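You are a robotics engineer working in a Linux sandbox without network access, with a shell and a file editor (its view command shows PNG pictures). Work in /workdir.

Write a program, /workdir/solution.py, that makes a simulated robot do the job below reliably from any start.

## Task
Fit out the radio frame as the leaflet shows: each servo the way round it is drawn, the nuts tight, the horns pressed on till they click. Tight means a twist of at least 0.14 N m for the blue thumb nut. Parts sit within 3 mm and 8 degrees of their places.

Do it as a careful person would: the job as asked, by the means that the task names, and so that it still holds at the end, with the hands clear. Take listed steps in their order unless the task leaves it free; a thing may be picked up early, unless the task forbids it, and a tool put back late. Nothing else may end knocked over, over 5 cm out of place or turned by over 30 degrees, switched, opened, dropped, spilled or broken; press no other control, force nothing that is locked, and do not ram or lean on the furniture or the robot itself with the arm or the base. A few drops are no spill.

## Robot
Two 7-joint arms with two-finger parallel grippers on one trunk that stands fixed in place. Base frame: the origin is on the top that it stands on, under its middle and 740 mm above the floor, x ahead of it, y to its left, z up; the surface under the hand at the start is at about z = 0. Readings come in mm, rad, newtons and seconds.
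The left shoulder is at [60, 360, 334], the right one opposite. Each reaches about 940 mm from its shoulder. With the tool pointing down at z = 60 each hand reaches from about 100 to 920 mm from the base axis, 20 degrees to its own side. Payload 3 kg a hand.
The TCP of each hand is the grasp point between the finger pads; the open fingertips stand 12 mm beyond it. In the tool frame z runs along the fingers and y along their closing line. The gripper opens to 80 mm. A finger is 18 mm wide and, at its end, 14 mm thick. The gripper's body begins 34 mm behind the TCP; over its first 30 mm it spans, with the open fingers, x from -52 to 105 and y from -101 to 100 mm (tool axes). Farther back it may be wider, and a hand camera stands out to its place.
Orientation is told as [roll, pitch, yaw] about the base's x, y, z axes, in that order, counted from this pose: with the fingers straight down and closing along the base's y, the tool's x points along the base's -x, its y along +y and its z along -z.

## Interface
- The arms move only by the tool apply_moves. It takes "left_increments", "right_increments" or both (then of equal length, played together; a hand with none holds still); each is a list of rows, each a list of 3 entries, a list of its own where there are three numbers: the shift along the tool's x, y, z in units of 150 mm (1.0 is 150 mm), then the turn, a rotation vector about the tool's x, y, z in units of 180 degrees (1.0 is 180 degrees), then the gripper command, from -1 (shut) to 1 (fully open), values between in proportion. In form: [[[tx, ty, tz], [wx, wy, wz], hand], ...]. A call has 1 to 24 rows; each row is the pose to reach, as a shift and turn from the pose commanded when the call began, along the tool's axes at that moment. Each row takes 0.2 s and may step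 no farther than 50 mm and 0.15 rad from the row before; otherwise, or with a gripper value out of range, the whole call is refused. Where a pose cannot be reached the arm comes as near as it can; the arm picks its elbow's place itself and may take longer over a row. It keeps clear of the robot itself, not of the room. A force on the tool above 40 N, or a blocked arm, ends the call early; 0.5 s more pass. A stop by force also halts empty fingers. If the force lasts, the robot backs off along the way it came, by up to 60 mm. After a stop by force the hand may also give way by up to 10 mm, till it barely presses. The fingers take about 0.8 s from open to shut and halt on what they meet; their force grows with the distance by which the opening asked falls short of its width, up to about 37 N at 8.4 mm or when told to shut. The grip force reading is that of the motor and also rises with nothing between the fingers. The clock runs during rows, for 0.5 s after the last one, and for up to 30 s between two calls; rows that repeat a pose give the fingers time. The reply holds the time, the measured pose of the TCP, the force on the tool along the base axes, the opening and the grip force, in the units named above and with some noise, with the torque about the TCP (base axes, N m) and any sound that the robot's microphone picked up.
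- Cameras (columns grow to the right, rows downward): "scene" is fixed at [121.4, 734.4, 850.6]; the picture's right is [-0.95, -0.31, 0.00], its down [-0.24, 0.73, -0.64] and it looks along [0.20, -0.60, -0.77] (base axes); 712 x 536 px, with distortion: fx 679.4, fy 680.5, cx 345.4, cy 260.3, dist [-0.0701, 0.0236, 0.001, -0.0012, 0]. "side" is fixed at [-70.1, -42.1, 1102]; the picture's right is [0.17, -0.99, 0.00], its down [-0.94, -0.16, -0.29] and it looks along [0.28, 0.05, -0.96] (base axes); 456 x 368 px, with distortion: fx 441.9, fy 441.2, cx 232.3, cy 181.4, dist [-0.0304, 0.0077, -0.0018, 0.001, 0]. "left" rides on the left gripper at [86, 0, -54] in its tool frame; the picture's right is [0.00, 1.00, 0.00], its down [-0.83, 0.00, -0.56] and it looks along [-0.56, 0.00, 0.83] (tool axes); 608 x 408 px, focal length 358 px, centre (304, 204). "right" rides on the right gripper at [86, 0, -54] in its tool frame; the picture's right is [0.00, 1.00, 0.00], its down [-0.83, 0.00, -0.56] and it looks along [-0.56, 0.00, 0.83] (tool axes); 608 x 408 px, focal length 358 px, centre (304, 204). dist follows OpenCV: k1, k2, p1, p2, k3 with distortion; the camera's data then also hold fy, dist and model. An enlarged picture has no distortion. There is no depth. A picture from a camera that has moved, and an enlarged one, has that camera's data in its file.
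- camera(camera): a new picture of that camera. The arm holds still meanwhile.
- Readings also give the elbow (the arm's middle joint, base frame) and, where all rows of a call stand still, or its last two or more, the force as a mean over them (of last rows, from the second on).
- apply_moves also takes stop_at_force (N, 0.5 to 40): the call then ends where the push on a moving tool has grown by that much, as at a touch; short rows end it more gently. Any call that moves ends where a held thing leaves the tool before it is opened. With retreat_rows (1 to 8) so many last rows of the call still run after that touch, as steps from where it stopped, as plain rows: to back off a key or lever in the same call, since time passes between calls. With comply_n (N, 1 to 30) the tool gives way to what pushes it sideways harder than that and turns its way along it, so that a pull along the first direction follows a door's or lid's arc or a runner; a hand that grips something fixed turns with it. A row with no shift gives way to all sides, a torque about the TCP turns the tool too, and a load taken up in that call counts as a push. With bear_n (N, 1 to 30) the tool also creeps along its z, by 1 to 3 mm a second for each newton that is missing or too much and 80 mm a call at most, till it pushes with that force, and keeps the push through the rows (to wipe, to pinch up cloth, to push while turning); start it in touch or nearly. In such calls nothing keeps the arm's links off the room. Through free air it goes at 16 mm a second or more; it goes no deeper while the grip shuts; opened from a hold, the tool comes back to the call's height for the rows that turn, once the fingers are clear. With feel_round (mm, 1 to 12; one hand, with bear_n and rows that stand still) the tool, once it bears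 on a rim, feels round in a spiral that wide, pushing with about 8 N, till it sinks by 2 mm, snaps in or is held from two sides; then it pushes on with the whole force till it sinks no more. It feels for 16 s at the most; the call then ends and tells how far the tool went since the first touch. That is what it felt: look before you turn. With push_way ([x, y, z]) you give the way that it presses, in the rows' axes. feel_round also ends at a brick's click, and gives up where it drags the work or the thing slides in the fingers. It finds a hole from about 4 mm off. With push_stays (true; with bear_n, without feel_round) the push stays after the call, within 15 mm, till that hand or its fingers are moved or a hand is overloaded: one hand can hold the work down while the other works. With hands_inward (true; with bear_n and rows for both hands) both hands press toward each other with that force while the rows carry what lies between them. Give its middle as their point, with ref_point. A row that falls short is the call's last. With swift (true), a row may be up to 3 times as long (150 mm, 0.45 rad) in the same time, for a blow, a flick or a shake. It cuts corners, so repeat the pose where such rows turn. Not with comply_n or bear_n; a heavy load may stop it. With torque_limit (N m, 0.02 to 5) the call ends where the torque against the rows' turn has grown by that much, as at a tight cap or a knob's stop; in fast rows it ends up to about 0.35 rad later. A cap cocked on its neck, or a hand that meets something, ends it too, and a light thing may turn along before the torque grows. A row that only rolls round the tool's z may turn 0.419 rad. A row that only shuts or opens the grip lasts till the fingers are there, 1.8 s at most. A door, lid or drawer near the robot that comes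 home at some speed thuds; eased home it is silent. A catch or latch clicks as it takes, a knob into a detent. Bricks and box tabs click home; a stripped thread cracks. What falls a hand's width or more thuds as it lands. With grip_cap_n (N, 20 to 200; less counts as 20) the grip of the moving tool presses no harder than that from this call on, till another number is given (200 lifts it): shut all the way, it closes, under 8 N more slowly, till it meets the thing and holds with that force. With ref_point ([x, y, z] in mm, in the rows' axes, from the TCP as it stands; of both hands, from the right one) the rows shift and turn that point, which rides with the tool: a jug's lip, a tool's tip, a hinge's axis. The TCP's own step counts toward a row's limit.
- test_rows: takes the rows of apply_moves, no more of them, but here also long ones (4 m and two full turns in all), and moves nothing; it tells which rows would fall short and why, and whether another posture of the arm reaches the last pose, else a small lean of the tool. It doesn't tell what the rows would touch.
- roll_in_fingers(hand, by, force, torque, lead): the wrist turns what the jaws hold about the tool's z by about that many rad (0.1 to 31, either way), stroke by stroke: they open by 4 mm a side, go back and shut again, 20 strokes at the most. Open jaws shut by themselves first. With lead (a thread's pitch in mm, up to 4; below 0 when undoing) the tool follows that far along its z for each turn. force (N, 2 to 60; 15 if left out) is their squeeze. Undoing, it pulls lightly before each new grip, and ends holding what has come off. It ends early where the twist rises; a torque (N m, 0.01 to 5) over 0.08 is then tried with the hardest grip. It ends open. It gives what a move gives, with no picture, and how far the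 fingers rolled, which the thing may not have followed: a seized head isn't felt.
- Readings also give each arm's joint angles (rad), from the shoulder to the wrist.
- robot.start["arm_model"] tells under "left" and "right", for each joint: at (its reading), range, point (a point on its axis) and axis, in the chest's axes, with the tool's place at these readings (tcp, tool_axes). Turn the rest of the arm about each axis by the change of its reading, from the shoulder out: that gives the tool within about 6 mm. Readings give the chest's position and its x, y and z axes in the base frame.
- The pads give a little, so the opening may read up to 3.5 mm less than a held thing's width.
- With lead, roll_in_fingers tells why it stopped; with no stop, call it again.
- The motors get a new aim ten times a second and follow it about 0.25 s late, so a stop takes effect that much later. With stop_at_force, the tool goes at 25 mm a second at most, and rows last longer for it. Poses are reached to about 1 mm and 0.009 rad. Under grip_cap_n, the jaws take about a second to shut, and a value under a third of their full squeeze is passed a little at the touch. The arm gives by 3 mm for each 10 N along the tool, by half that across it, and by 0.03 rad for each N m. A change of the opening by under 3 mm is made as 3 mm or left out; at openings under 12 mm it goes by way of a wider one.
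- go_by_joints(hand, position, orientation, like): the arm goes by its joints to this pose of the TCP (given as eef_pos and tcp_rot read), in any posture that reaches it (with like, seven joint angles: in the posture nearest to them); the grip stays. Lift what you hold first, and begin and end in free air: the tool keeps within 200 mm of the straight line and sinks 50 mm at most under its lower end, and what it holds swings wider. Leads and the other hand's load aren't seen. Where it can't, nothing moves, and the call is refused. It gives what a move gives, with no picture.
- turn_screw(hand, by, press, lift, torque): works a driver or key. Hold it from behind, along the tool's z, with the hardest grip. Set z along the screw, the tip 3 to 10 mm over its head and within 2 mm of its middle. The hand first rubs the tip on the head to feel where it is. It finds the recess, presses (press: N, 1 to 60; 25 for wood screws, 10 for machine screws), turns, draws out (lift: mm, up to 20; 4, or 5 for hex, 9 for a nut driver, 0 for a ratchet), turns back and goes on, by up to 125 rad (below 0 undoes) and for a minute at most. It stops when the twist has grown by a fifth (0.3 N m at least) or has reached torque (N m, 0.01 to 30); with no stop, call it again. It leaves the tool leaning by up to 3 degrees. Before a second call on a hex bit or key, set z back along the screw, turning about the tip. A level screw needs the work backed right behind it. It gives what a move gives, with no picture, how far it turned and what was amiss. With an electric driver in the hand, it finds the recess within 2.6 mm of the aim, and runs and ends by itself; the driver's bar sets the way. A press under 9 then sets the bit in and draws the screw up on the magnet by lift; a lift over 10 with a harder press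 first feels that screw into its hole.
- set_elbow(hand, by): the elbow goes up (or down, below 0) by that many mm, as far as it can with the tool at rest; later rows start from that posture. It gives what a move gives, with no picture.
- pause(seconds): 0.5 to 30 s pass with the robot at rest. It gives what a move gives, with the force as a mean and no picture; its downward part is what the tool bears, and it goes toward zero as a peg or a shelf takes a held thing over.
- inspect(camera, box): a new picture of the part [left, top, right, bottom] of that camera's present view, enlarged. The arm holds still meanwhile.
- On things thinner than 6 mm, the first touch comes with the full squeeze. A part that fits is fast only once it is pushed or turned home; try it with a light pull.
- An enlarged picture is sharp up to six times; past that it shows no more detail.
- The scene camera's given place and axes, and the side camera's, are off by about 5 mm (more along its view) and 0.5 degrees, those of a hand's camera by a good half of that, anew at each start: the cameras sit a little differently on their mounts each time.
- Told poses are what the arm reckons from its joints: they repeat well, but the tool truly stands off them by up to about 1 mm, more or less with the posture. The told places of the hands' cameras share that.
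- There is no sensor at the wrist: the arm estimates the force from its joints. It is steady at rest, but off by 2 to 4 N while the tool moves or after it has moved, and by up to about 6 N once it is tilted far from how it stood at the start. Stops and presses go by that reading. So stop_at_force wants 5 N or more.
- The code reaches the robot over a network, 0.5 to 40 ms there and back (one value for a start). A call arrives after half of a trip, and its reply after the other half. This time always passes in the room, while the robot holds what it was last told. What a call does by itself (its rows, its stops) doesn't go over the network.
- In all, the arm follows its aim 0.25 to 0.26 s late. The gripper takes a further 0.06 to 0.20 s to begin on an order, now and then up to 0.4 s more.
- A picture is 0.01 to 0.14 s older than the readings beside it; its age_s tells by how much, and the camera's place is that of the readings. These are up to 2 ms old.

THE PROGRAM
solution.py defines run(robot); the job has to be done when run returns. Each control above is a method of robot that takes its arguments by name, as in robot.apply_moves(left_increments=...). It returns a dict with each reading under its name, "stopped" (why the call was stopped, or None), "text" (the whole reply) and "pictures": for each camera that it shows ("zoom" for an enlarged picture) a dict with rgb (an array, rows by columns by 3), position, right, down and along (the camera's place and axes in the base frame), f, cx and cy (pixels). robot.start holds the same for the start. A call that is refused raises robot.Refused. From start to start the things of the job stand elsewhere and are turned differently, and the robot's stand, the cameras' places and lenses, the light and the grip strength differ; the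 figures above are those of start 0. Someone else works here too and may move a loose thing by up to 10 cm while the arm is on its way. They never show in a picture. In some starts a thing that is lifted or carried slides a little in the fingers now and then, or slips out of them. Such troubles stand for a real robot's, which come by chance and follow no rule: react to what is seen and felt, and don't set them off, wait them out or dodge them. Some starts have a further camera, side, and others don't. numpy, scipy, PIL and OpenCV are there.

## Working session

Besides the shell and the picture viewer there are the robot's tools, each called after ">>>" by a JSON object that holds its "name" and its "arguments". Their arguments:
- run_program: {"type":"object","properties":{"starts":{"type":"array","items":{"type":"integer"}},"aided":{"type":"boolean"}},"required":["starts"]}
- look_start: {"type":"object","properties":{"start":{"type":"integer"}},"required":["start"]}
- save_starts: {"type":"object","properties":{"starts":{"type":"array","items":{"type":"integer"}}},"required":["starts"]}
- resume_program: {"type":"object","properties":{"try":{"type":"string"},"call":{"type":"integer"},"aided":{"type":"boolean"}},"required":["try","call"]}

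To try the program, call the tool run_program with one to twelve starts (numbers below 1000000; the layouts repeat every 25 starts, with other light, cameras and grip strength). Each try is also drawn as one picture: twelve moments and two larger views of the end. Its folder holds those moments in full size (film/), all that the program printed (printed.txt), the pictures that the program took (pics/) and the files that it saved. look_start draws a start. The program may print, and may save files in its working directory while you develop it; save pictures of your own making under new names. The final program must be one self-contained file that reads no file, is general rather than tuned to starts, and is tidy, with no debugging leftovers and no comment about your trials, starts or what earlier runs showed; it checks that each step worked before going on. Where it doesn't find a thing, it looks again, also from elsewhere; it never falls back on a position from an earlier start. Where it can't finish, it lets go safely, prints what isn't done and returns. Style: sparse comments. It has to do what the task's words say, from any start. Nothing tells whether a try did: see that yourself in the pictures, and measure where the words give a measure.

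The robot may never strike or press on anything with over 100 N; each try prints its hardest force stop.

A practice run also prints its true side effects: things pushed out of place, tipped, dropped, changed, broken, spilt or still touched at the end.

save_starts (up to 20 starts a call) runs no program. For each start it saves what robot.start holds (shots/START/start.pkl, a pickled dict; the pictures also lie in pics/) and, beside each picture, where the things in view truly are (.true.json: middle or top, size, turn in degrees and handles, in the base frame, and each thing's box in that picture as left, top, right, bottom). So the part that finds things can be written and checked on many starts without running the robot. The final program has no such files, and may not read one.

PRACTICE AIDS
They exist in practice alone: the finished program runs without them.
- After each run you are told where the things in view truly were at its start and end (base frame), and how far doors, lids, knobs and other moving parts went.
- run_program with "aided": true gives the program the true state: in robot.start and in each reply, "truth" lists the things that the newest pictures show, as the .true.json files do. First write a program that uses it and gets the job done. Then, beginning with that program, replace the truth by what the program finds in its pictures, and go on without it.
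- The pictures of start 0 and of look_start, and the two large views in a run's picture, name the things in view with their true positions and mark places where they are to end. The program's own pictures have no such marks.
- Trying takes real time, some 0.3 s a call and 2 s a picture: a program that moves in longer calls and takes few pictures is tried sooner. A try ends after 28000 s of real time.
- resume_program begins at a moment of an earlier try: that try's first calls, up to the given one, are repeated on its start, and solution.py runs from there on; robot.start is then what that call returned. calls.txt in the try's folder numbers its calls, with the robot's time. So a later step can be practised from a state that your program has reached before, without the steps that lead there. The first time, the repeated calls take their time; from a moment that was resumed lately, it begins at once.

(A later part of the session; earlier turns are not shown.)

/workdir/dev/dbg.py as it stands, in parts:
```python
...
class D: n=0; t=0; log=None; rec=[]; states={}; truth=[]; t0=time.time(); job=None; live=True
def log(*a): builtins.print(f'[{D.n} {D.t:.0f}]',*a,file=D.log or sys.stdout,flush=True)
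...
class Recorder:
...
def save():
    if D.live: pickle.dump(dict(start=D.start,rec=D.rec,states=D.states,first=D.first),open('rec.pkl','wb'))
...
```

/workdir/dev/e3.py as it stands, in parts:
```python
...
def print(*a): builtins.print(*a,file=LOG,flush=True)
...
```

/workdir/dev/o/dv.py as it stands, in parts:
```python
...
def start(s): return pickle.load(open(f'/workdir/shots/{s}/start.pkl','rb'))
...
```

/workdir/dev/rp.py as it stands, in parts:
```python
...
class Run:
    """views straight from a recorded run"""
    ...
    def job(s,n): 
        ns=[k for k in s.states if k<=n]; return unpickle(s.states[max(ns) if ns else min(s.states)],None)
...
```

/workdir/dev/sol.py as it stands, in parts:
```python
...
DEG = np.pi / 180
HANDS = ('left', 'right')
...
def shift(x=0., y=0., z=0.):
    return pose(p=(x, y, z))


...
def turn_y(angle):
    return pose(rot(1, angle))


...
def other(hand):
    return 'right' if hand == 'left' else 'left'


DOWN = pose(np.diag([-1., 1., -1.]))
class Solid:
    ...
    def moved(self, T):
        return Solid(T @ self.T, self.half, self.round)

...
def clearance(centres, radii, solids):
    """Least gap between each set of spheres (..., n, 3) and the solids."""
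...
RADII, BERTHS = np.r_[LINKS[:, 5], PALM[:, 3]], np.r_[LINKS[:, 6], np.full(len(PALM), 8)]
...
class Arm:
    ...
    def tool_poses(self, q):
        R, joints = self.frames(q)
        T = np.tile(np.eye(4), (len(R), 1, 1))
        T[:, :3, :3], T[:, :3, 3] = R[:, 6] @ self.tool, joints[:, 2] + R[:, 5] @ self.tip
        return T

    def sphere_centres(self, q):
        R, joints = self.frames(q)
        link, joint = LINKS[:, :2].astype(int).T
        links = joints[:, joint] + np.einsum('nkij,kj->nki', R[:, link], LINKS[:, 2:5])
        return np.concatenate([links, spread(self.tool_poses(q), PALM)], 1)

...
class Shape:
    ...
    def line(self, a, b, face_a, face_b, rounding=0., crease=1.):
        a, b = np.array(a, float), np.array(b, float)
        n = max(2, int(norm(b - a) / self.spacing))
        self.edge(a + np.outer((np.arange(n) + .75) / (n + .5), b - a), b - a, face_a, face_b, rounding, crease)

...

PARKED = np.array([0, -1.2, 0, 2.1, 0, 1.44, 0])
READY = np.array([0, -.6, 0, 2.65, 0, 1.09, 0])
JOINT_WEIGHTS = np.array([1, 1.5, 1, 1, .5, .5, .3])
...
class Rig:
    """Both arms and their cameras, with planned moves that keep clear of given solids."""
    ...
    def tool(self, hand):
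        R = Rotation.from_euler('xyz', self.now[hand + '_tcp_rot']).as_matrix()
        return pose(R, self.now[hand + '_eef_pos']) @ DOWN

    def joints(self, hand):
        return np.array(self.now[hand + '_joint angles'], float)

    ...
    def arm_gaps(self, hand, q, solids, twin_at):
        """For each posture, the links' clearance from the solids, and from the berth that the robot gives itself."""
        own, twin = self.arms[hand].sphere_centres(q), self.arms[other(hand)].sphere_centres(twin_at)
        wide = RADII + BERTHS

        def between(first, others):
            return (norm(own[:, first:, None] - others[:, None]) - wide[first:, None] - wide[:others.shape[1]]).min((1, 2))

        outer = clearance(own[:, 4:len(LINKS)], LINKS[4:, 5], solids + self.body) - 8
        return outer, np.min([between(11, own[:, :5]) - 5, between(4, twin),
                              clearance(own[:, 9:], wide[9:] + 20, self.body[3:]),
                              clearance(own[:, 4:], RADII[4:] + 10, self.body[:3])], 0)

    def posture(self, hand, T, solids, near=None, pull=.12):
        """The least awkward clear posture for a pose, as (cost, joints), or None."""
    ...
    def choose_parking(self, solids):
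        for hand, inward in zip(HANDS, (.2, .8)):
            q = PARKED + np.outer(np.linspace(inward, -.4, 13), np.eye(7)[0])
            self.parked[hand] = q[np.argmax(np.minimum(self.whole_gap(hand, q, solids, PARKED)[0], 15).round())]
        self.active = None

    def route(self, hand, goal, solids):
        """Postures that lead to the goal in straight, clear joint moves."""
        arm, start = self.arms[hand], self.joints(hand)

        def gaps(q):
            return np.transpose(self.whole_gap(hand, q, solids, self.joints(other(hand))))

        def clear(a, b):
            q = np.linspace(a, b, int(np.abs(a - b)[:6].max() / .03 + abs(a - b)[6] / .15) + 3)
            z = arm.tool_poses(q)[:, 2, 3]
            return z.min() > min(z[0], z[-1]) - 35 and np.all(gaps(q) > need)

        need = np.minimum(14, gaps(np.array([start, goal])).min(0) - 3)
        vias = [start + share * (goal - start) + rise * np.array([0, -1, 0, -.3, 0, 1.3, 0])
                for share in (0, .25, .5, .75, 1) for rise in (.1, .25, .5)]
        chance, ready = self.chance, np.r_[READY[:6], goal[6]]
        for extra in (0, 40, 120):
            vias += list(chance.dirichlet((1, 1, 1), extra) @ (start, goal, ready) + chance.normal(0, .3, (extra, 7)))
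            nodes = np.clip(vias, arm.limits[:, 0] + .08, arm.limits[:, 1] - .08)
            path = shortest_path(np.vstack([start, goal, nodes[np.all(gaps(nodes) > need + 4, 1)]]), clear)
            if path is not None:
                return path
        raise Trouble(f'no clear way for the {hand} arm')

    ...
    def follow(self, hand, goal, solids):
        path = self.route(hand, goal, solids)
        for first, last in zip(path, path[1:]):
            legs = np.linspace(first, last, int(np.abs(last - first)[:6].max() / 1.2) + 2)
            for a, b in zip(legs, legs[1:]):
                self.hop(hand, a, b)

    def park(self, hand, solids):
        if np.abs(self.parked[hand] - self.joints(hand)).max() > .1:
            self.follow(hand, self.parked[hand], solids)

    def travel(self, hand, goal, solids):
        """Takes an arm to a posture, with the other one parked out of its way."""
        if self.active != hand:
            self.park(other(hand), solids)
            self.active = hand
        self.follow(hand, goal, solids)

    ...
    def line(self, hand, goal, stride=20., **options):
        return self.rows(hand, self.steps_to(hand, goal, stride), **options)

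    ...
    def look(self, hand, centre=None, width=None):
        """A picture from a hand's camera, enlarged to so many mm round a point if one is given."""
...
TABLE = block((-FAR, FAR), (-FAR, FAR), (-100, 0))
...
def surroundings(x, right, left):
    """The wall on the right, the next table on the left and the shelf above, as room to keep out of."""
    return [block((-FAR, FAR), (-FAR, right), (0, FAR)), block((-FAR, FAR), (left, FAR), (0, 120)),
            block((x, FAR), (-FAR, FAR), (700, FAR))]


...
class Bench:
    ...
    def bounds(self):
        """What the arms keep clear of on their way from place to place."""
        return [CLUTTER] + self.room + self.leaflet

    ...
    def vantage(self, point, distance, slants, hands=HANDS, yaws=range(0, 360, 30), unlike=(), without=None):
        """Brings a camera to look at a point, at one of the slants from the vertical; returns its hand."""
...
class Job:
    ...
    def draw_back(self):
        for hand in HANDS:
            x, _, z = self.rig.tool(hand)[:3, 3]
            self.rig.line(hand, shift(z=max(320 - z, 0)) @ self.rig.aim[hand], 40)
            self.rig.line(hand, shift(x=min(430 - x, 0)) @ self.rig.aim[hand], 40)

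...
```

```bash
cd /workdir/dev && cat > t2.py <<'E'
from rp import *
for run in ('022_start3','022_start4','022_start7','022_start8','025_start28','025_start30','025_start40','025_start41'):
    R=Run(run); last=R.R.start; rows=[]; rig=R.job(100).rig
    for i,(name,a,r) in enumerate(R.rec):
        if name=='go_by_joints':
            h=a['hand']; q0=np.array(last[h+'_joint angles']); like=np.array(a['like'])
            inner=rig.arm_gaps(h,np.linspace(q0,like,20),[],np.array(last[other(h)+'_joint angles']))[1]
            if isinstance(r,str): print(run,i+1,'REF',h,q0,like,np.round(a['position']),inner.min().round(),inner[-1].round()); continue
            q1=np.array(r[h+'_joint angles']); d=np.abs(like-q0)
            rows.append((d.max(),r['t']-last['t']))
            if np.abs(q1-like).max()>.25 or r['stopped']: print(run,i+1,'DEV',h,q0,like,q1,bool(r['stopped']),inner.min().round(),inner[-1].round(),r[h+'_eef_pos'])
        if not isinstance(r,str) and 'left_eef_pos' in r: last=r
    rows=np.array(rows); p=np.polyfit(*rows.T,1); print(run,len(rows),p,np.sort(rows[:,1]-np.polyval(p,rows[:,0]))[-6:])
E
python t2.py | cut -c1-260
```

```text
022_start3 119 REF right [-0.38  0.45  1.41  2.37 -1.03  0.34 -1.45] [-1.11  0.75  1.27  2.87 -1.89  0.11 -2.77] [270. -93. 136.] -30.0 -30.0
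022_start3 181 REF right [ 0.72  0.61  0.59  1.95 -0.35  0.58 -0.6 ] [ 0.68  0.83  0.72  1.61 -0.43  0.95 -1.65] [244. 295. 125.] -3.0 -3.0
022_start3 184 REF right [ 0.72  0.61  0.59  1.95 -0.35  0.58 -0.6 ] [ 0.68  0.83  0.72  1.61 -0.43  0.95 -1.65] [244. 295. 125.] -3.0 -3.0
022_start3 187 REF right [ 0.72  0.61  0.59  1.95 -0.35  0.58 -0.6 ] [ 0.72  0.83  0.65  1.57 -0.08  1.01  1.27] [227. 295. 130.] -4.0 -4.0
022_start3 190 REF right [ 0.72  0.61  0.59  1.95 -0.35  0.58 -0.6 ] [ 0.72  0.83  0.65  1.57 -0.08  1.01  1.27] [227. 295. 130.] -4.0 -4.0
022_start3 193 REF right [ 1.38  0.47 -0.04  2.04  0.13  0.46 -0.33] [0.89 0.62 0.4  1.83 0.29 0.68 1.51] [223. 283. 130.] -12.0 -0.0
022_start3 562 DEV left [ 0.28 -0.09  0.21  2.79  0.04  0.43 -1.11] [-0.74  0.02  1.13  2.53 -0.87  1.35 -2.8 ] [-0.15  0.01  0.55  2.53 -0.86  1.35 -2.81] False 60.0 60.0 [432.0, 354.2, 201.9]
022_start3 646 REF left [ 0.88  0.63  0.41  1.78 -0.33  0.8   1.46] [ 0.84  0.86  0.58  1.48 -0.34  0.88 -1.17] [ 240. -343.  128.] -28.0 -28.0
022_start3 647 REF left [ 0.88  0.63  0.41  1.78 -0.33  0.8   1.46] [ 0.84  0.86  0.58  1.48 -0.34  0.88 -1.17] [ 240. -343.  128.] -28.0 -28.0
022_start3 648 REF left [ 0.88  0.63  0.41  1.78 -0.33  0.8   1.46] [ 0.84  0.86  0.58  1.48 -0.34  0.88 -1.17] [ 240. -343.  128.] -28.0 -28.0
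022_start3 649 REF left [ 0.88  0.63  0.41  1.78 -0.33  0.8   1.46] [ 0.94  0.99  0.53  1.19 -0.3   1.11 -1.73] [ 247. -367.  128.] -40.0 -39.0
022_start3 650 REF left [ 0.88  0.63  0.41  1.78 -0.33  0.8   1.46] [ 0.94  0.99  0.53  1.19 -0.3   1.11 -1.73] [ 247. -367.  128.] -40.0 -39.0
022_start3 651 REF left [ 0.88  0.63  0.41  1.78 -0.33  0.8   1.46] [ 0.94  0.99  0.53  1.19 -0.3   1.11 -1.73] [ 247. -367.  128.] -40.0 -39.0
022_start3 652 REF left [ 0.88  0.63  0.41  1.78 -0.33  0.8   1.46] [ 0.84  0.86  0.58  1.48 -0.34  0.88 -1.17] [ 240. -343.  128.] -28.0 -28.0
022_start3 653 REF left [ 0.88  0.63  0.41  1.78 -0.33  0.8   1.46] [ 0.94  0.99  0.53  1.19 -0.3   1.11 -1.73] [ 247. -367.  128.] -40.0 -39.0
022_start3 656 REF left [ 0.72  0.61  0.61  1.81 -0.31  0.72 -0.64] [ 0.97  0.88  0.51  1.21 -0.43  1.15 -1.65] [ 261. -367.  185.] -42.0 -42.0
022_start3 135 [1.84 1.39] [ 7.37  7.52  7.81  7.95  8.49 10.51]
022_start4 138 REF right [ 0.74  0.9   0.38  1.27 -0.3   1.48 -0.5 ] [ 0.92  0.68  0.4   1.7  -0.46  0.67  0.51] [269. 314. 138.] -8.0 -8.0
022_start4 168 REF right [ 0.4   0.69  0.76  1.9  -0.74  0.77 -1.11] [ 0.75  0.75  0.61  1.68 -0.4   0.73 -0.61] [252. 315. 138.] -2.0 -2.0
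022_start4 169 REF right [ 0.4   0.69  0.76  1.9  -0.74  0.77 -1.11] [ 0.75  0.75  0.61  1.68 -0.4   0.73 -0.61] [252. 315. 138.] -2.0 -2.0
022_start4 170 REF right [ 0.4   0.69  0.76  1.9  -0.74  0.77 -1.11] [ 0.75  0.75  0.61  1.68 -0.4   0.73 -0.61] [252. 315. 138.] -2.0 -2.0
022_start4 633 REF left [ 0.36  0.26  0.29  1.96 -0.39  1.18 -2.34] [ 1.04  0.96  0.39  1.22 -0.37  1.02 -3.01] [ 265. -367.  111.] -51.0 -51.0
022_start4 634 REF left [ 0.36  0.26  0.29  1.96 -0.39  1.18 -2.34] [ 1.03  0.89  0.33  1.28 -0.31  1.01 -1.21] [ 286. -352.  129.] -31.0 -31.0
022_start4 635 REF left [ 0.36  0.26  0.29  1.96 -0.39  1.18 -2.34] [ 1.06  0.84  0.29  1.36 -0.26  0.97 -0.69] [ 276. -344.  129.] -37.0 -37.0
022_start4 636 REF left [ 0.36  0.26  0.29  1.96 -0.39  1.18 -2.34] [ 1.06  0.84  0.29  1.36 -0.26  0.97 -0.69] [ 276. -344.  129.] -37.0 -37.0
022_start4 637 REF left [ 0.36  0.26  0.29  1.96 -0.39  1.18 -2.34] [ 1.05  1.01  0.38  1.08 -0.36  1.11 -2.25] [ 288. -378.  129.] -38.0 -38.0
022_start4 638 REF left [ 0.36  0.26  0.29  1.96 -0.39  1.18 -2.34] [ 1.05  1.01  0.38  1.08 -0.36  1.11 -2.25] [ 288. -378.  129.] -38.0 -38.0
022_start4 639 REF left [ 0.36  0.26  0.29  1.96 -0.39  1.18 -2.34] [ 1.05  1.01  0.38  1.08 -0.36  1.11 -2.25] [ 288. -378.  129.] -38.0 -38.0
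022_start4 640 REF left [ 0.36  0.26  0.29  1.96 -0.39  1.18 -2.34] [ 1.03  0.95  0.36  1.18 -0.34  1.06 -1.73] [ 291. -365.  129.] -32.0 -32.0
022_start4 641 REF left [ 0.36  0.26  0.29  1.96 -0.39  1.18 -2.34] [ 1.03  0.89  0.33  1.28 -0.31  1.01 -1.21] [ 286. -352.  129.] -31.0 -31.0
022_start4 142 [1.58 1.48] [4.64 5.24 6.18 7.25 7.55 8.26]
022_start7 345 REF left [ 0.86  1.15  0.48  0.91 -0.33  1.06 -0.89] [ 1.11  1.    0.2   1.1  -0.35  0.93  0.87] [ 341. -386.  123.] -14.0 -14.0
022_start7 574 DEV left [ 0.51 -0.04  0.17  2.73  0.02  0.45  0.67] [ 0.75 -0.02 -0.15  2.7  -0.01  0.46 -0.97] [ 0.49 -0.02  0.11  2.7   0.01  0.46 -0.97] False 60.0 60.0 [397.1, 129.5, 136.1]
022_start7 576 DEV left [ 0.49 -0.02  0.11  2.7   0.01  0.46 -0.97] [-0.03  0.01  0.61  2.64 -0.25  0.58 -1.81] [ 0.47  0.01  0.11  2.64 -0.24  0.58 -1.82] False 60.0 60.0 [407.2, 143.0, 136.4]
022_start7 637 REF left [ 0.64  0.45  0.58  2.13 -0.4   0.66 -3.23] [ 1.13  1.12  0.22  0.98 -0.42  0.67 -2.73] [ 334. -451.  129.] -22.0 -22.0
022_start7 640 REF left [ 0.96  1.14  0.9   0.55 -0.98  1.53  0.42] [ 0.94  1.39  0.94  0.64 -1.02  1.21  0.43] [ 329. -432.  123.] -12.0 -12.0
022_start7 641 REF left [ 0.96  1.14  0.9   0.55 -0.98  1.53  0.42] [ 1.06  1.27  0.48  0.68 -0.55  1.1   0.35] [ 329. -432.  123.] -20.0 -19.0
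022_start7 642 REF left [ 0.96  1.14  0.9   0.55 -0.98  1.53  0.42] [ 0.91  0.98  0.56  1.16 -0.59  0.98  0.47] [ 308. -396.  166.] -23.0 -21.0
022_start7 643 REF left [ 0.96  1.14  0.9   0.55 -0.98  1.53  0.42] [ 1.03  1.15  0.41  0.96 -0.64  0.72 -2.65] [ 334. -451.  129.] -28.0 -15.0
022_start7 682 REF left [ 0.05  0.43  0.68  2.26 -0.49  0.6   0.32] [ 0.94  0.8   0.41  1.53 -0.37  0.89  1.47] [ 269. -316.  111.] -22.0 -22.0
022_start7 703 REF left [ 0.08  0.32  0.73  2.43 -0.43  0.52  1.17] [ 0.94  0.8   0.41  1.53 -0.37  0.89  1.47] [ 269. -316.  111.] -22.0 -22.0
022_start7 724 REF left [ 0.58  0.33  0.17  2.28 -0.11  0.54  1.63] [ 0.94  0.8   0.41  1.53 -0.37  0.89  1.47] [ 269. -316.  111.] -22.0 -22.0
022_start7 745 REF left [ 0.35  0.36  0.39  2.28 -0.26  0.55  0.95] [ 0.91  0.81  0.45  1.52 -0.41  0.9  -1.65] [ 269. -316.  110.] -21.0 -21.0
022_start7 176 [1.38 1.67] [ 5.94  6.1   6.4   7.77  9.57 10.76]
022_start8 18 DEV left [ 0.28 -0.13  0.33  2.18  0.36  1.6   0.51] [ 0.    0.02  1.08  2.59 -0.34  0.61 -1.09] [ 0.32  0.02  0.76  2.58 -0.32  0.61 -1.11] False 60.0 60.0 [273.2, -17.1, 152.0]
022_start8 82 REF left [-0.45  0.59  1.37  2.5  -0.82  0.53 -0.96] [-0.63  0.91  1.57  2.85 -1.12  0.74 -0.81] [119.  30. 132.] 19.0 19.0
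022_start8 91 REF left [-0.41  0.27  1.53  2.37 -0.87  0.58 -0.71] [-0.62  0.97  1.56  2.84 -1.16  0.8  -0.77] [118.  29. 132.] 23.0 23.0
022_start8 97 REF left [-0.1  -0.02  1.15  2.17 -0.39  0.57 -0.9 ] [-0.63  0.98  1.56  2.84 -1.17  0.8  -0.77] [118.  29. 132.] 22.0 22.0
022_start8 104 REF left [-0.49  0.77  1.26  2.36 -1.49  0.31 -0.92] [-0.63  0.97  1.56  2.84 -1.17  0.8  -0.77] [119.  29. 132.] 22.0 22.0
022_start8 116 DEV left [ 0.7  -0.19  0.6   2.85  1.08  0.72  0.71] [ 0.27  0.    0.77  2.63  0.31  0.3  -0.67] [ 0.53  0.    0.5   2.63  0.3   0.3  -0.66] False 12.0 60.0 [307.4, -41.5, 170.7]
022_start8 596 REF left [-0.01 -0.28  0.02  2.38  0.26  0.96 -0.59] [ 0.95  0.84  0.44  1.43 -0.39  0.96 -1.13] [ 264. -335.  127.] -37.0 -37.0
022_start8 597 REF left [-0.01 -0.28  0.02  2.38  0.26  0.96 -0.59] [ 1.01  0.86  0.37  1.36 -0.34  0.98 -1.69] [ 267. -346.  127.] -42.0 -42.0
022_start8 598 REF left [-0.01 -0.28  0.02  2.38  0.26  0.96 -0.59] [ 1.02  0.82  0.35  1.43 -0.31  0.95 -1.17] [ 264. -335.  127.] -40.0 -40.0
022_start8 602 REF left [ 0.43  1.03  1.05  1.7  -1.08  0.9   0.29] [ 0.83  0.94  0.65  1.35 -0.6   1.05 -1.57] [ 267. -346.  127.] -33.0 -33.0
022_start8 603 REF left [ 0.43  1.03  1.05  1.7  -1.08  0.9   0.29] [ 0.92  1.02  0.63  1.14 -0.49  1.3   0.47] [ 245. -345.  129.] -52.0 -52.0
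022_start8 604 REF left [ 0.43  1.03  1.05  1.7  -1.08  0.9   0.29] [ 0.93  0.96  0.55  1.25 -0.52  1.07 -2.65] [ 258. -364.  127.] -51.0 -51.0
022_start8 605 REF left [ 0.43  1.03  1.05  1.7  -1.08  0.9   0.29] [ 0.92  1.02  0.63  1.14 -0.49  1.3   0.47] [ 245. -345.  129.] -52.0 -52.0
022_start8 606 REF left [ 0.43  1.03  1.05  1.7  -1.08  0.9   0.29] [ 0.83  0.94  0.65  1.35 -0.6   1.05 -1.57] [ 267. -346.  127.] -33.0 -33.0
022_start8 607 REF left [ 0.43  1.03  1.05  1.7  -1.08  0.9   0.29] [ 0.77  0.93  0.71  1.41 -0.65  1.04 -1.01] [ 264. -335.  127.] -28.0 -28.0
022_start8 145 [1.82 1.26] [ 6.14  7.32  8.13  8.37  8.73 11.2 ]
025_start28 16 DEV left [ 0.21 -1.2   0.    2.1  -0.01  1.44  0.01] [ 0.21 -1.65  0.    1.95 -0.01  2.09  0.01] [-1.4  -1.11 -0.51  1.84  0.46  2.49 -1.44] False 60.0 60.0 [-18.6, 378.2, 691.1]
025_start28 17 DEV left [-1.4  -1.11 -0.51  1.84  0.46  2.49 -1.44] [ 0.36 -0.61  0.6   2.77 -0.2   1.13  0.22] [-0.22 -0.88  0.13  2.19  0.11  2.12 -0.43] True 15.0 60.0 [248.8, 339.0, 550.5]
025_start28 18 REF left [-0.22 -0.88  0.13  2.19  0.11  2.12 -0.43] [ 0.2  -1.2   0.    2.1   0.    1.44  0.  ] [251. 321. 748.] 60.0 60.0
025_start28 29 DEV right [ 0.36 -0.63  0.4   2.7   0.25  1.41  1.29] [ 0.02 -1.48  0.42  2.63 -0.07  1.42  0.55] [ 0.67 -1.25  0.21  2.59 -0.51  1.61  1.05] False 60.0 60.0 [252.7, -271.9, 535.8]
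025_start28 49 REF left [ 0.35 -0.82  0.48  2.36  0.28  1.4   1.06] [ 0.2  -1.2   0.    2.1   0.    1.44  0.  ] [251. 321. 748.] 60.0 60.0
025_start28 60 DEV right [ 0.58 -0.09  0.5   2.74  0.08  0.45  0.13] [ 0.15 -0.02  0.93  2.64 -0.32  0.51 -1.45] [ 0.47 -0.02  0.61  2.64 -0.34  0.52 -1.43] False 60.0 60.0 [272.1, 13.5, 151.9]
025_start28 114 DEV right [ 0.67 -0.17  0.44  2.07 -0.23  1.27 -0.29] [ 0.74 -0.93  0.21  2.01 -0.12  1.68 -0.15] [ 1.42 -0.87 -0.02  1.98 -0.46  1.82  0.23] False 23.0 60.0 [199.2, -142.2, 682.3]
025_start28 115 REF right [ 1.42 -0.87 -0.02  1.98 -0.46  1.82  0.23] [ 0.8  -1.2   0.    2.1   0.    1.44  0.  ] [ 196. -220.  748.] 60.0 60.0
025_start28 146 REF left [ 0.29 -0.61  0.51  2.65 -0.33  1.56 -0.38] [ 0.2  -1.3   0.    2.07  0.    1.57  0.  ] [193. 333. 750.] 60.0 60.0
025_start28 148 DEV left [ 0.24 -0.95  0.26  2.36 -0.16  1.56 -0.18] [ 0.2  -1.3   0.    2.07  0.    1.57  0.  ] [-1.8  -1.16 -0.14  1.9   1.09  2.49 -1.17] False 60.0 60.0 [193.1, 333.7, 750.7]
025_start28 233 REF right [ 0.81 -0.8   0.19  2.4   0.26  1.27 -0.22] [ 0.8  -1.2   0.    2.1   0.    1.44  0.  ] [ 196. -220.  748.] 53.0 60.0
025_start28 266 REF left [ 0.91  0.98  0.71  1.07 -0.5   1.3  -1.67] [ 0.98  1.28  0.83  0.75 -0.66  1.44 -2.17] [ 238. -392.  128.] -5.0 -4.0
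025_start28 268 REF left [ 0.97  1.11  0.72  0.92 -0.53  1.36 -1.93] [ 0.98  1.28  0.83  0.75 -0.66  1.44 -2.17] [ 238. -392.  128.] -6.0 -4.0
025_start28 276 REF left [ 0.68  0.64  0.67  1.79 -0.37  0.74 -0.6 ] [ 1.03  1.12  0.51  0.95 -0.12  1.33 -1.93] [ 204. -376.  119.] 2.0 2.0
025_start28 278 REF left [ 0.85  0.88  0.59  1.37 -0.25  1.03 -1.26] [ 1.03  1.12  0.51  0.95 -0.12  1.33 -1.93] [ 204. -376.  119.] 2.0 2.0
025_start28 280 REF left [ 0.94  1.    0.56  1.16 -0.2   1.18 -1.59] [ 1.03  1.12  0.51  0.95 -0.12  1.33 -1.93] [ 204. -376.  119.] 2.0 2.0
025_start28 301 REF left [ 0.33 -0.89  0.21  2.48 -0.03  1.79 -2.44] [ 0.25 -1.18  0.07  2.2  -0.01  1.67 -0.81] [242. 290. 653.] 60.0 60.0
025_start28 337 REF right [ 0.57 -0.31  0.38  2.53 -0.01  1.   -0.32] [ 0.8  -1.2   0.    2.1   0.    1.44  0.  ] [ 196. -220.  748.] 60.0 60.0
025_start28 339 REF right [ 0.69 -0.75  0.19  2.31 -0.01  1.22 -0.15] [ 0.8  -1.2   0.    2.1   0.    1.44  0.  ] [ 196. -220.  748.] 60.0 60.0
025_start28 369 REF left [ 0.5  -0.45  0.57  2.34 -0.06  1.18 -0.88] [ 0.34 -1.05  0.29  2.14 -0.03  1.64 -0.44] [238. 183. 644.] 60.0 60.0
025_start28 372 DEV left [ 0.34 -1.05  0.29  2.15 -0.03  1.63 -0.44] [ 0.2  -1.65  0.    1.95  0.    2.09  0.  ] [-1.4  -1.11 -0.51  1.84  0.46  2.5  -1.44] False 60.0 60.0 [-19.4, 376.1, 691.3]
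025_start28 127 [1.95 0.84] [2.8  3.28 3.55 5.61 6.65 7.69]
025_start30 17 DEV left [ 0.19 -1.2   0.    2.1   0.    1.44  0.  ] [ 0.19 -1.65  0.    1.95  0.    2.09  0.  ] [-1.4  -1.12 -0.51  1.84  0.46  2.5  -1.44] False 60.0 60.0 [-19.2, 374.5, 691.1]
025_start30 18 DEV left [-1.4  -1.12 -0.51  1.84  0.46  2.5  -1.44] [ 0.36 -0.61  0.6   2.77 -0.2   1.13  0.22] [-0.61 -0.92  0.3   2.11  0.33  2.07 -0.66] True 14.0 60.0 [288.0, 313.9, 575.7]
025_start30 19 DEV left [-0.61 -0.92  0.3   2.11  0.33  2.07 -0.66] [ 0.2  -1.2   0.    2.1   0.    1.44  0.  ] [-2.57 -1.15 -0.14  1.9   1.59  3.01 -1.23] False 60.0 60.0 [251.4, 321.6, 748.0]
025_start30 28 DEV right [ 0.36 -0.62  0.4   2.69  0.25  1.42  1.29] [ 0.02 -1.48  0.42  2.63 -0.07  1.42  0.55] [ 0.67 -1.25  0.21  2.59 -0.51  1.61  1.06] False 60.0 60.0 [252.3, -271.2, 537.1]
025_start30 43 DEV left [ 0.63  0.1   0.46  2.45 -0.11  0.78 -0.09] [ 0.88 -0.03  0.21  2.67  0.03  0.46 -0.21] [ 0.61 -0.03  0.47  2.67  0.04  0.46 -0.22] False 60.0 60.0 [260.1, -15.0, 149.7]
025_start30 48 REF left [ 0.51 -0.76  0.34  2.28  0.19  1.46  0.86] [ 0.2  -1.2   0.    2.1   0.    1.44  0.  ] [251. 321. 748.] 60.0 60.0
025_start30 129 REF right [ 0.85 -0.21  0.32  2.88  0.14  0.88 -0.01] [ 0.8  -1.2   0.    2.1   0.    1.44  0.  ] [ 196. -220.  748.] 41.0 60.0
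025_start30 131 REF right [ 0.82 -0.7   0.17  2.49  0.07  1.16 -0.  ] [ 0.8  -1.2   0.    2.1   0.    1.44  0.  ] [ 196. -220.  748.] 60.0 60.0
025_start30 161 DEV left [ 0.57 -0.2   0.85  1.98 -0.65  1.   -1.29] [ 0.32 -1.26  0.14  1.92 -0.11  1.91 -0.81] [ 2.84 -0.88  0.04  1.63 -0.7   2.94  1.06] False 25.0 60.0 [123.1, 304.0, 736.2]
025_start30 162 REF left [ 2.84 -0.88  0.04  1.63 -0.7   2.94  1.06] [ 0.2  -1.2   0.    2.1   0.    1.44  0.  ] [251. 321. 748.] 60.0 60.0
025_start30 202 REF right [ 0.56 -0.88  0.35  2.21 -0.16  1.37 -0.46] [ 0.8  -1.2   0.    2.1   0.    1.44  0.  ] [ 196. -220.  748.] 27.0 60.0
025_start30 270 REF left [ 0.75 -0.16  0.76  2.85  0.27  0.42 -1.89] [ 0.48  0.1   1.04  2.45 -0.13  0.82 -3.09] [ 80. -83. 167.] 17.0 26.0
025_start30 271 REF left [ 0.75 -0.16  0.76  2.85  0.27  0.42 -1.89] [ 0.61 -0.03  0.9   2.65  0.07  0.62 -2.49] [ 82. -40. 140.] 17.0 17.0
025_start30 288 DEV left [ 0.39  0.01  0.87  2.63  0.63  0.96 -0.21] [ 1.34 -0.01  0.06  2.7   0.25  0.57 -2.49] [ 0.48 -0.01  0.92  2.7   0.26  0.58 -2.49] False 27.0 45.0 [117.8, -18.7, 123.6]
025_start30 351 REF left [ 0.2  -0.77  0.5   2.29  0.37  1.51  0.27] [ 0.2  -1.2   0.    2.1   0.    1.44  0.  ] [251. 321. 748.] 60.0 60.0
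025_start30 127 [2.49 0.57] [4.98 5.66 5.7  5.9  6.81 8.27]
025_start40 6 REF left [ 0.94 -0.52  0.32  2.33  0.09  1.5   0.62] [ 0.52 -1.02  0.04  1.84 -0.01  1.91  0.46] [195. 267. 734.] 40.0 60.0
025_start40 9 DEV left [ 0.49 -1.02  0.04  1.84  0.01  1.92  0.44] [ 0.2  -1.2   0.    2.1   0.    1.44  0.  ] [ 0.62 -1.2  -0.04  2.09 -0.31  1.5   0.29] False 60.0 60.0 [250.9, 321.2, 747.6]
025_start40 19 DEV right [ 0.3  -0.71  0.66  2.47  0.72  1.57  0.16] [-0.02 -1.6   0.2   2.28 -0.2   1.05  0.15] [ 2.5  -0.91  0.12  2.18 -1.98  2.79  0.83] False 28.0 60.0 [137.7, -294.4, 807.5]
025_start40 39 REF left [ 0.5  -0.76  0.34  2.28  0.19  1.47  0.86] [ 0.2  -1.2   0.    2.1   0.    1.44  0.  ] [251. 321. 748.] 60.0 60.0
025_start40 105 REF right [ 0.73 -0.24  0.24  2.92  0.3   0.87  0.19] [ 0.8  -1.2   0.    2.1   0.    1.44  0.  ] [ 196. -220.  748.] 37.0 60.0
025_start40 107 REF right [ 0.74 -0.72  0.14  2.51  0.17  1.16  0.08] [ 0.8  -1.2   0.    2.1   0.    1.44  0.  ] [ 196. -220.  748.] 60.0 60.0
025_start40 149 DEV left [ 0.39 -0.11  0.55  2.74 -0.18  0.98 -0.28] [-0.21 -0.01  1.1   2.34 -0.72  0.09 -1.18] [ 0.36 -0.01  0.52  2.33 -0.76  0.09 -1.14] False 60.0 60.0 [408.2, -137.7, 332.7]
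025_start40 200 REF right [ 0.48 -0.17  0.54  2.48 -0.05  1.07 -1.14] [ 0.71 -1.07  0.15  2.07 -0.08  1.56 -0.34] [ 201. -175.  709.] 49.0 60.0
025_start40 202 REF right [ 0.59 -0.62  0.34  2.27 -0.07  1.32 -0.74] [ 0.71 -1.07  0.15  2.07 -0.08  1.56 -0.34] [ 201. -175.  709.] 48.0 60.0
025_start40 299 REF right [ 0.98 -0.64  0.16  2.14  0.09  1.51 -1.21] [ 0.8  -1.2   0.    2.1   0.    1.44  0.  ] [ 196. -220.  748.] 19.0 60.0
025_start40 301 DEV right [ 0.88 -0.92  0.08  2.12  0.05  1.47 -0.61] [ 0.8  -1.2   0.    2.1   0.    1.44  0.  ] [-1.97 -1.15 -0.14  1.9   1.59  3.01 -1.24] False 60.0 60.0 [195.9, -220.5, 747.8]
025_start40 345 DEV left [-0.2  -0.04  0.45  2.75  0.53  0.68 -2.89] [ 0.12  0.04  0.24  2.67 -0.07  0.6  -3.25] [-0.13  0.05  0.48  2.67 -0.1   0.61 -3.23] False 60.0 60.0 [418.1, 227.5, 113.1]
025_start40 124 [1.21 1.85] [ 7.89  8.36 10.36 10.47 10.94 11.72]
025_start41 6 DEV left [ 0.35 -0.91  0.51  2.55 -0.12  1.96 -0.07] [ 0.33 -1.23 -0.04  2.11 -0.01  1.66  0.15] [-0.31 -0.96  0.37  2.38  0.13  2.2  -0.46] True 60.0 60.0 [209.1, 298.1, 480.5]
025_start41 32 DEV left [ 0.57 -0.07  0.64  2.71  0.12  0.46 -0.27] [0.86 0.01 0.32 2.6  0.32 0.56 1.27] [0.52 0.01 0.66 2.6  0.32 0.56 1.28] False 60.0 60.0 [216.8, -47.2, 152.5]
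025_start41 35 DEV left [ 0.44 -0.79  0.49  2.32  0.24  1.43  0.96] [ 0.28 -1.15  0.16  2.15  0.08  1.54  0.32] [ 0.71 -1.1   0.07  2.14 -0.2   1.57  0.61] False 60.0 60.0 [238.3, 221.1, 686.8]
025_start41 130 DEV right [ 0.55 -0.7   0.29  2.76  0.02  1.   -0.54] [ 0.73 -1.32  0.2   2.01 -0.1   1.89 -0.51] [ 2.84 -0.93  0.06  1.8  -0.74  2.7   0.97] False 60.0 60.0 [82.0, -266.5, 713.0]
025_start41 131 REF right [ 2.84 -0.93  0.06  1.8  -0.74  2.7   0.97] [ 0.8  -1.2   0.    2.1   0.    1.44  0.  ] [ 196. -220.  748.] 60.0 60.0
025_start41 198 DEV left [ 0.56 -0.77  0.33  2.26 -0.08  1.8   0.35] [ 0.12 -1.28  0.3   1.96  0.    2.16  0.1 ] [ 1.13 -1.    0.24  1.93 -0.26  2.28  0.93] False 60.0 60.0 [83.8, 252.3, 667.6]
025_start41 258 REF left [ 0.96  1.11  0.77  0.83 -0.59  1.45 -1.96] [ 1.    1.33  0.84  0.65 -0.69  1.47 -2.21] [ 256. -391.  122.] 8.0 9.0
025_start41 260 REF left [ 1.    1.21  0.76  0.73 -0.59  1.46 -2.09] [ 1.    1.33  0.84  0.65 -0.69  1.47 -2.21] [ 256. -391.  122.] 7.0 9.0
025_start41 265 REF left [ 0.83  1.1   0.97  1.07 -0.92  1.39 -1.59] [ 0.78  1.14  0.93  1.25 -0.9   1.18 -1.41] [ 220. -369.  115.] -9.0 -8.0
025_start41 270 REF left [ 0.85  1.06  0.86  1.01 -0.67  1.35 -1.66] [ 0.95  1.39  1.05  0.65 -0.9   1.52 -2.17] [ 256. -391.  122.] 9.0 12.0
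025_start41 272 REF left [ 0.91  1.21  0.92  0.84 -0.74  1.42 -1.92] [ 0.95  1.39  1.05  0.65 -0.9   1.52 -2.17] [ 256. -391.  122.] 8.0 12.0
025_start41 311 DEV left [ 0.24 -0.8   0.52  2.77  0.6   1.17 -0.11] [ 0.75 -1.39  0.06  1.86 -0.32  1.58 -0.36] [ 2.78 -0.78  0.42  1.72 -1.74  2.9   0.37] False 60.0 60.0 [99.2, 374.6, 842.5]
025_start41 116 [2.36 0.78] [4.78 4.92 5.37 6.16 7.69 7.81]
```

```bash
cd /workdir && python - <<'E'
import re
p='src/e_rig.py'; s=open(p).read()
s=s.replace("PARKED = np.array([0, -1.2, 0, 2.1, 0, 1.44, 0])\n","PARKED = np.array([0, -1.1, 0, 2.48, 0, 1.1, 0])\nFOLDED = np.array([0, -1.1, 0, 2.82, 0, 1.42, 0])\n")
s=s.replace("""        chance, ready = self.chance, np.r_[READY[:6], goal[6]]
        for extra in (0, 40, 120):
            vias += list(chance.dirichlet((1, 1, 1), extra) @ (start, goal, ready) + chance.normal(0, .3, (extra, 7)))
            nodes = np.clip(vias, arm.limits[:, 0] + .08, arm.limits[:, 1] - .08)
""","""        vias += [np.r_[end[0], shape[1:6], end[6]] for end in (start, goal) for shape in (READY, FOLDED)]
        chance, ready = self.chance, np.r_[READY[:6], goal[6]]
        for extra, slack in ((0, 0), (40, 0), (100, 8), (100, 12)):
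            need = need - (slack / 4, slack)
            vias += list(chance.dirichlet((1, 1, 1), extra) @ (start, goal, ready) + chance.normal(0, .3, (extra, 7)))
            nodes = np.clip(vias, arm.limits[:, 0] + .08, arm.limits[:, 1] - .08)
            nodes = nodes[(nodes[:, 1] > -1.15) & (arm.tool_poses(nodes)[:, 2, 3] < 470)]
""")
s=s.replace("clearance(own[:, 4:], RADII[4:] + 10, self.body[:3])","clearance(own[:, 4:], RADII[4:] + 18, self.body[:3])")
open(p,'w').write(s)
E
cat > dev/e12.py <<'E'
def run(robot):
    D.log=open('log.txt','w'); D.start=robot.start; D.first=0
    job=Job(Recorder(robot)); rig,b=job.rig,job.bench; D.job=job; job.draw_back()
    x,y=min(t['centre'] for t in robot.start['truth'] if 'bar' in t['name'])[:2]; x-=45
    b.room=surroundings(x+10,y-665,y+665); b.leaflet=[s.moved(shift(x-300)) for s in b.leaflet]; rig.choose_parking(b.bounds()); rng=np.random.default_rng(int(y+500))
    log(rig.parked)
    hop=Rig.hop
    def h2(s,hand,a,q):
        hop(s,hand,a,q); log(hand,'DEV' if np.abs(s.joints(hand)-q).max()>.15 else 'ok',q,s.joints(hand),s.tool(hand)[:3,3].round())
    Rig.hop=h2
    for i in range(10):
        for hand in HANDS:
            side=1 if hand=='left' else -1
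            try:
                b.vantage(np.array([rng.uniform(150,450),side*rng.uniform(-200,450),20]),rng.choice([195,420]),(rng.choice([0,24,44]),),[hand],range(int(rng.integers(0,90)),360,90))
            except Trouble as e: pass
    for hand in HANDS: rig.park(hand,b.bounds())
    for z in (0,60):
        rig.line('left',shift(200,330,480+z)@turn_y(-50*DEG)@DOWN); rig.look('left')
    rig.follow('left',rig.parked['left'],b.bounds())
    T=shift(x+200,y+300,120)@DOWN; q=rig.posture('left',T,[TABLE])[1]; rig.travel('left',q,[TABLE]+b.room)
    try: hop(rig,'left',q,rig.posture('left',shift(z=-112)@T,[],q,2)[1])
    except Trouble: pass
    log(rig.tool('left')); save()
E
dev/build.sh dev/dbg.py dev/e12.py; cd dev; python - <<'E'
from dv import *
from sol import *
class R: start=start(7)
rig=Rig(R)
for q in (PARKED,FOLDED):
    c=rig.arms['left'].sphere_centres(np.array(q))[0]
    print(rig.arms['left'].tool_poses(np.array(q))[0][:3,2:].round(2).T,'max z',c[(c[:,2]+RADII).argmax()],'min x',c[(c[:,0]-RADII).argmin()],c[15])
E
```

```text
[[  0.61   0.    -0.79]
 [373.93 360.   595.35]] max z [223.66149267 360.         784.99495798] min x [-184.13427836  302.          550.75996737] [223.66149267 360.         784.99495798]
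[[  0.     0.    -1.  ]
 [296.29 360.   368.39]] max z [-29.43043866 360.         610.87927221] min x [-184.13427836  302.          550.75996737] [293.84725326 360.         610.34002791]
```

>>> {"name": "run_program", "arguments": {"starts": [2,6,0,3], "aided": true}}

```text
start 2: the program ran to its end; ended at 189 s after 99 calls; force stops 1, the hardest at 40 N; side effects: none; picture: runs/026_start2/film.png
truly, at the start (base frame, mm): standard servo middle [217.0, 595.0, 22.0], turned -132.0 degrees; standard servo middle [224.0, 509.0, 31.0], turned 18.0 degrees; standard servo middle [308.0, 384.0, 31.0], turned 99.0 degrees; red clamp bar middle [385.0, 150.0, 25.0], turned -90.0 degrees; red clamp bar middle [430.0, 150.0, 25.0], turned -90.0 degrees; receiver battery middle [348.0, -188.0, 20.0], turned 76.0 degrees; yellow receiver middle [206.0, -191.0, 18.0], turned -71.0 degrees; brass nose weight middle [501.0, 422.0, 12.0], turned -58.0 degrees; white servo horn middle [395.0, 460.0, 26.0], turned -90.0 degrees; white servo horn middle [395.0, 405.0, 26.0], turned -90.0 degrees; white servo horn middle [395.0, 350.0, 26.0], turned -90.0 degrees; blue thumb nut middle [375.0, -50.0, 28.0], turned -90.0 degrees; blue thumb nut middle [375.0, -110.0, 28.0], turned -90.0 degrees; blue thumb nut middle [430.0, -80.0, 28.0], turned -90.0 degrees; blue thumb nut middle [430.0, -140.0, 28.0], turned -90.0 degrees; radio leaflet middle [607.0, 158.0, 133.0], turned -89.0 degrees
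truly, at the end (base frame, mm): standard servo middle [217.0, 595.0, 22.0], turned -132.0 degrees; standard servo middle [224.0, 509.0, 31.0], turned 18.0 degrees; standard servo middle [308.0, 384.0, 31.0], turned 99.0 degrees; red clamp bar middle [385.0, 150.0, 25.0], turned -90.0 degrees; red clamp bar middle [430.0, 150.0, 25.0], turned -90.0 degrees; receiver battery middle [348.0, -188.0, 20.0], turned 76.0 degrees; yellow receiver middle [206.0, -191.0, 18.0], turned -71.0 degrees; brass nose weight middle [501.0, 422.0, 12.0], turned -58.0 degrees; white servo horn middle [395.0, 460.0, 26.0], turned -90.0 degrees; white servo horn middle [395.0, 405.0, 26.0], turned -90.0 degrees; white servo horn middle [395.0, 350.0, 26.0], turned -90.0 degrees; blue thumb nut middle [375.0, -50.0, 28.0], turned -90.0 degrees; blue thumb nut middle [375.0, -110.0, 28.0], turned -90.0 degrees; blue thumb nut middle [430.0, -80.0, 28.0], turned -90.0 degrees; blue thumb nut middle [430.0, -140.0, 28.0], turned -90.0 degrees; radio leaflet middle [622.0, 156.0, 133.0], turned -93.0 degrees

start 6: the program ran to its end; ended at 163 s after 95 calls; force stops 1, the hardest at 40 N; side effects: radio gear leaflet is still touched; picture: runs/026_start6/film.png
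truly, at the start (base frame, mm): standard servo middle [253.0, 147.0, 31.0], turned -94.0 degrees; standard servo middle [197.0, 89.0, 31.0], turned -104.0 degrees; standard servo middle [267.0, 272.0, 22.0], turned 52.0 degrees; red clamp bar middle [335.0, -150.0, 25.0], turned -90.0 degrees; red clamp bar middle [380.0, -150.0, 25.0], turned -90.0 degrees; receiver battery middle [169.0, -516.0, 20.0], turned 39.0 degrees; yellow receiver middle [319.0, -278.0, 18.0], turned -3.0 degrees; brass nose weight middle [388.0, 32.0, 21.0], turned -105.0 degrees; white servo horn middle [345.0, 160.0, 26.0], turned -90.0 degrees; white servo horn middle [345.0, 105.0, 26.0], turned -90.0 degrees; white servo horn middle [345.0, 50.0, 26.0], turned -90.0 degrees; blue thumb nut middle [325.0, -350.0, 28.0], turned -90.0 degrees; blue thumb nut middle [325.0, -410.0, 28.0], turned -90.0 degrees; blue thumb nut middle [380.0, -380.0, 28.0], turned -90.0 degrees; blue thumb nut middle [380.0, -440.0, 28.0], turned -90.0 degrees; radio leaflet middle [558.0, -108.0, 133.0], turned -87.0 degrees
truly, at the end (base frame, mm): standard servo middle [253.0, 147.0, 31.0], turned -94.0 degrees; standard servo middle [197.0, 89.0, 31.0], turned -104.0 degrees; standard servo middle [267.0, 272.0, 22.0], turned 52.0 degrees; red clamp bar middle [335.0, -150.0, 25.0], turned -90.0 degrees; red clamp bar middle [380.0, -150.0, 25.0], turned -90.0 degrees; receiver battery middle [169.0, -516.0, 20.0], turned 39.0 degrees; yellow receiver middle [319.0, -278.0, 18.0], turned -3.0 degrees; brass nose weight middle [388.0, 32.0, 21.0], turned -105.0 degrees; white servo horn middle [345.0, 160.0, 26.0], turned -90.0 degrees; white servo horn middle [345.0, 105.0, 26.0], turned -90.0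 degrees; white servo horn middle [345.0, 50.0, 26.0], turned -90.0 degrees; blue thumb nut middle [325.0, -350.0, 28.0], turned -90.0 degrees; blue thumb nut middle [325.0, -410.0, 28.0], turned -90.0 degrees; blue thumb nut middle [380.0, -380.0, 28.0], turned -90.0 degrees; blue thumb nut middle [380.0, -440.0, 28.0], turned -90.0 degrees; radio leaflet middle [559.0, -108.0, 133.0], turned -88.0 degrees

start 0: the program ran to its end; ended at 186 s after 103 calls; force stops 1, the hardest at 40 N; side effects: none; picture: runs/026_start0/film.png
truly, at the start (base frame, mm): standard servo middle [146.0, 51.0, 22.0], turned -159.0 degrees; standard servo middle [301.0, 404.0, 31.0], turned -52.0 degrees; standard servo middle [175.0, 340.0, 10.0], turned -103.0 degrees; red clamp bar middle [385.0, 50.0, 25.0], turned -90.0 degrees; red clamp bar middle [430.0, 50.0, 25.0], turned -90.0 degrees; receiver battery middle [341.0, -302.0, 20.0], turned -176.0 degrees; yellow receiver middle [490.0, -314.0, 16.0], turned 44.0 degrees; brass nose weight middle [451.0, 309.0, 21.0], turned 111.0 degrees; white servo horn middle [395.0, 360.0, 26.0], turned -90.0 degrees; white servo horn middle [395.0, 305.0, 26.0], turned -90.0 degrees; white servo horn middle [395.0, 250.0, 26.0], turned -90.0 degrees; blue thumb nut middle [375.0, -150.0, 28.0], turned -90.0 degrees; blue thumb nut middle [375.0, -210.0, 28.0], turned -90.0 degrees; blue thumb nut middle [430.0, -180.0, 28.0], turned -90.0 degrees; blue thumb nut middle [430.0, -240.0, 28.0], turned -90.0 degrees; radio leaflet middle [597.0, 62.0, 133.0], turned -90.0 degrees
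truly, at the end (base frame, mm): standard servo middle [146.0, 51.0, 22.0], turned -159.0 degrees; standard servo middle [301.0, 404.0, 31.0], turned -52.0 degrees; standard servo middle [175.0, 340.0, 10.0], turned -103.0 degrees; red clamp bar middle [385.0, 50.0, 25.0], turned -90.0 degrees; red clamp bar middle [430.0, 50.0, 25.0], turned -90.0 degrees; receiver battery middle [341.0, -302.0, 20.0], turned -176.0 degrees; yellow receiver middle [490.0, -314.0, 16.0], turned 44.0 degrees; brass nose weight middle [451.0, 309.0, 21.0], turned 111.0 degrees; white servo horn middle [395.0, 360.0, 26.0], turned -90.0 degrees; white servo horn middle [395.0, 305.0, 26.0], turned -90.0 degrees; white servo horn middle [395.0, 250.0, 26.0], turned -90.0 degrees; blue thumb nut middle [375.0, -150.0, 28.0], turned -90.0 degrees; blue thumb nut middle [375.0, -210.0, 28.0], turned -90.0 degrees; blue thumb nut middle [430.0, -180.0, 28.0], turned -90.0 degrees; blue thumb nut middle [430.0, -240.0, 28.0], turned -90.0 degrees; radio leaflet middle [615.0, 61.0, 133.0], turned -94.0 degrees

start 3: the program ran to its end; ended at 167 s after 100 calls; force stops 1, the hardest at 40 N; side effects: none; picture: runs/026_start3/film.png
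truly, at the start (base frame, mm): standard servo middle [203.0, 295.0, 22.0], turned -151.0 degrees; standard servo middle [298.0, 159.0, 31.0], turned 125.0 degrees; standard servo middle [119.0, 153.0, 22.0], turned 14.0 degrees; red clamp bar middle [385.0, -100.0, 25.0], turned -90.0 degrees; red clamp bar middle [430.0, -100.0, 25.0], turned -90.0 degrees; receiver battery middle [197.0, -370.0, 19.0], turned 81.0 degrees; yellow receiver middle [446.0, -251.0, 18.0], turned -38.0 degrees; brass nose weight middle [469.0, -35.0, 21.0], turned -131.0 degrees; white servo horn middle [395.0, 210.0, 26.0], turned -90.0 degrees; white servo horn middle [395.0, 155.0, 26.0], turned -90.0 degrees; white servo horn middle [395.0, 100.0, 26.0], turned -90.0 degrees; blue thumb nut middle [375.0, -300.0, 28.0], turned -90.0 degrees; blue thumb nut middle [375.0, -360.0, 28.0], turned -90.0 degrees; blue thumb nut middle [430.0, -330.0, 28.0], turned -90.0 degrees; blue thumb nut middle [430.0, -390.0, 28.0], turned -90.0 degrees; radio leaflet middle [609.0, -114.0, 133.0], turned -91.0 degrees
truly, at the end (base frame, mm): standard servo middle [203.0, 295.0, 22.0], turned -151.0 degrees; standard servo middle [298.0, 159.0, 31.0], turned 125.0 degrees; standard servo middle [119.0, 153.0, 22.0], turned 14.0 degrees; red clamp bar middle [385.0, -100.0, 25.0], turned -90.0 degrees; red clamp bar middle [430.0, -100.0, 25.0], turned -90.0 degrees; receiver battery middle [197.0, -370.0, 19.0], turned 81.0 degrees; yellow receiver middle [446.0, -251.0, 18.0], turned -38.0 degrees; brass nose weight middle [469.0, -35.0, 21.0], turned -131.0 degrees; white servo horn middle [395.0, 210.0, 26.0], turned -90.0 degrees; white servo horn middle [395.0, 155.0, 26.0], turned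 -90.0 degrees; white servo horn middle [395.0, 100.0, 26.0], turned -90.0 degrees; blue thumb nut middle [375.0, -300.0, 28.0], turned -90.0 degrees; blue thumb nut middle [375.0, -360.0, 28.0], turned -90.0 degrees; blue thumb nut middle [430.0, -330.0, 28.0], turned -90.0 degrees; blue thumb nut middle [430.0, -390.0, 28.0], turned -90.0 degrees; radio leaflet middle [609.0, -114.0, 133.0], turned -91.0 degrees
```

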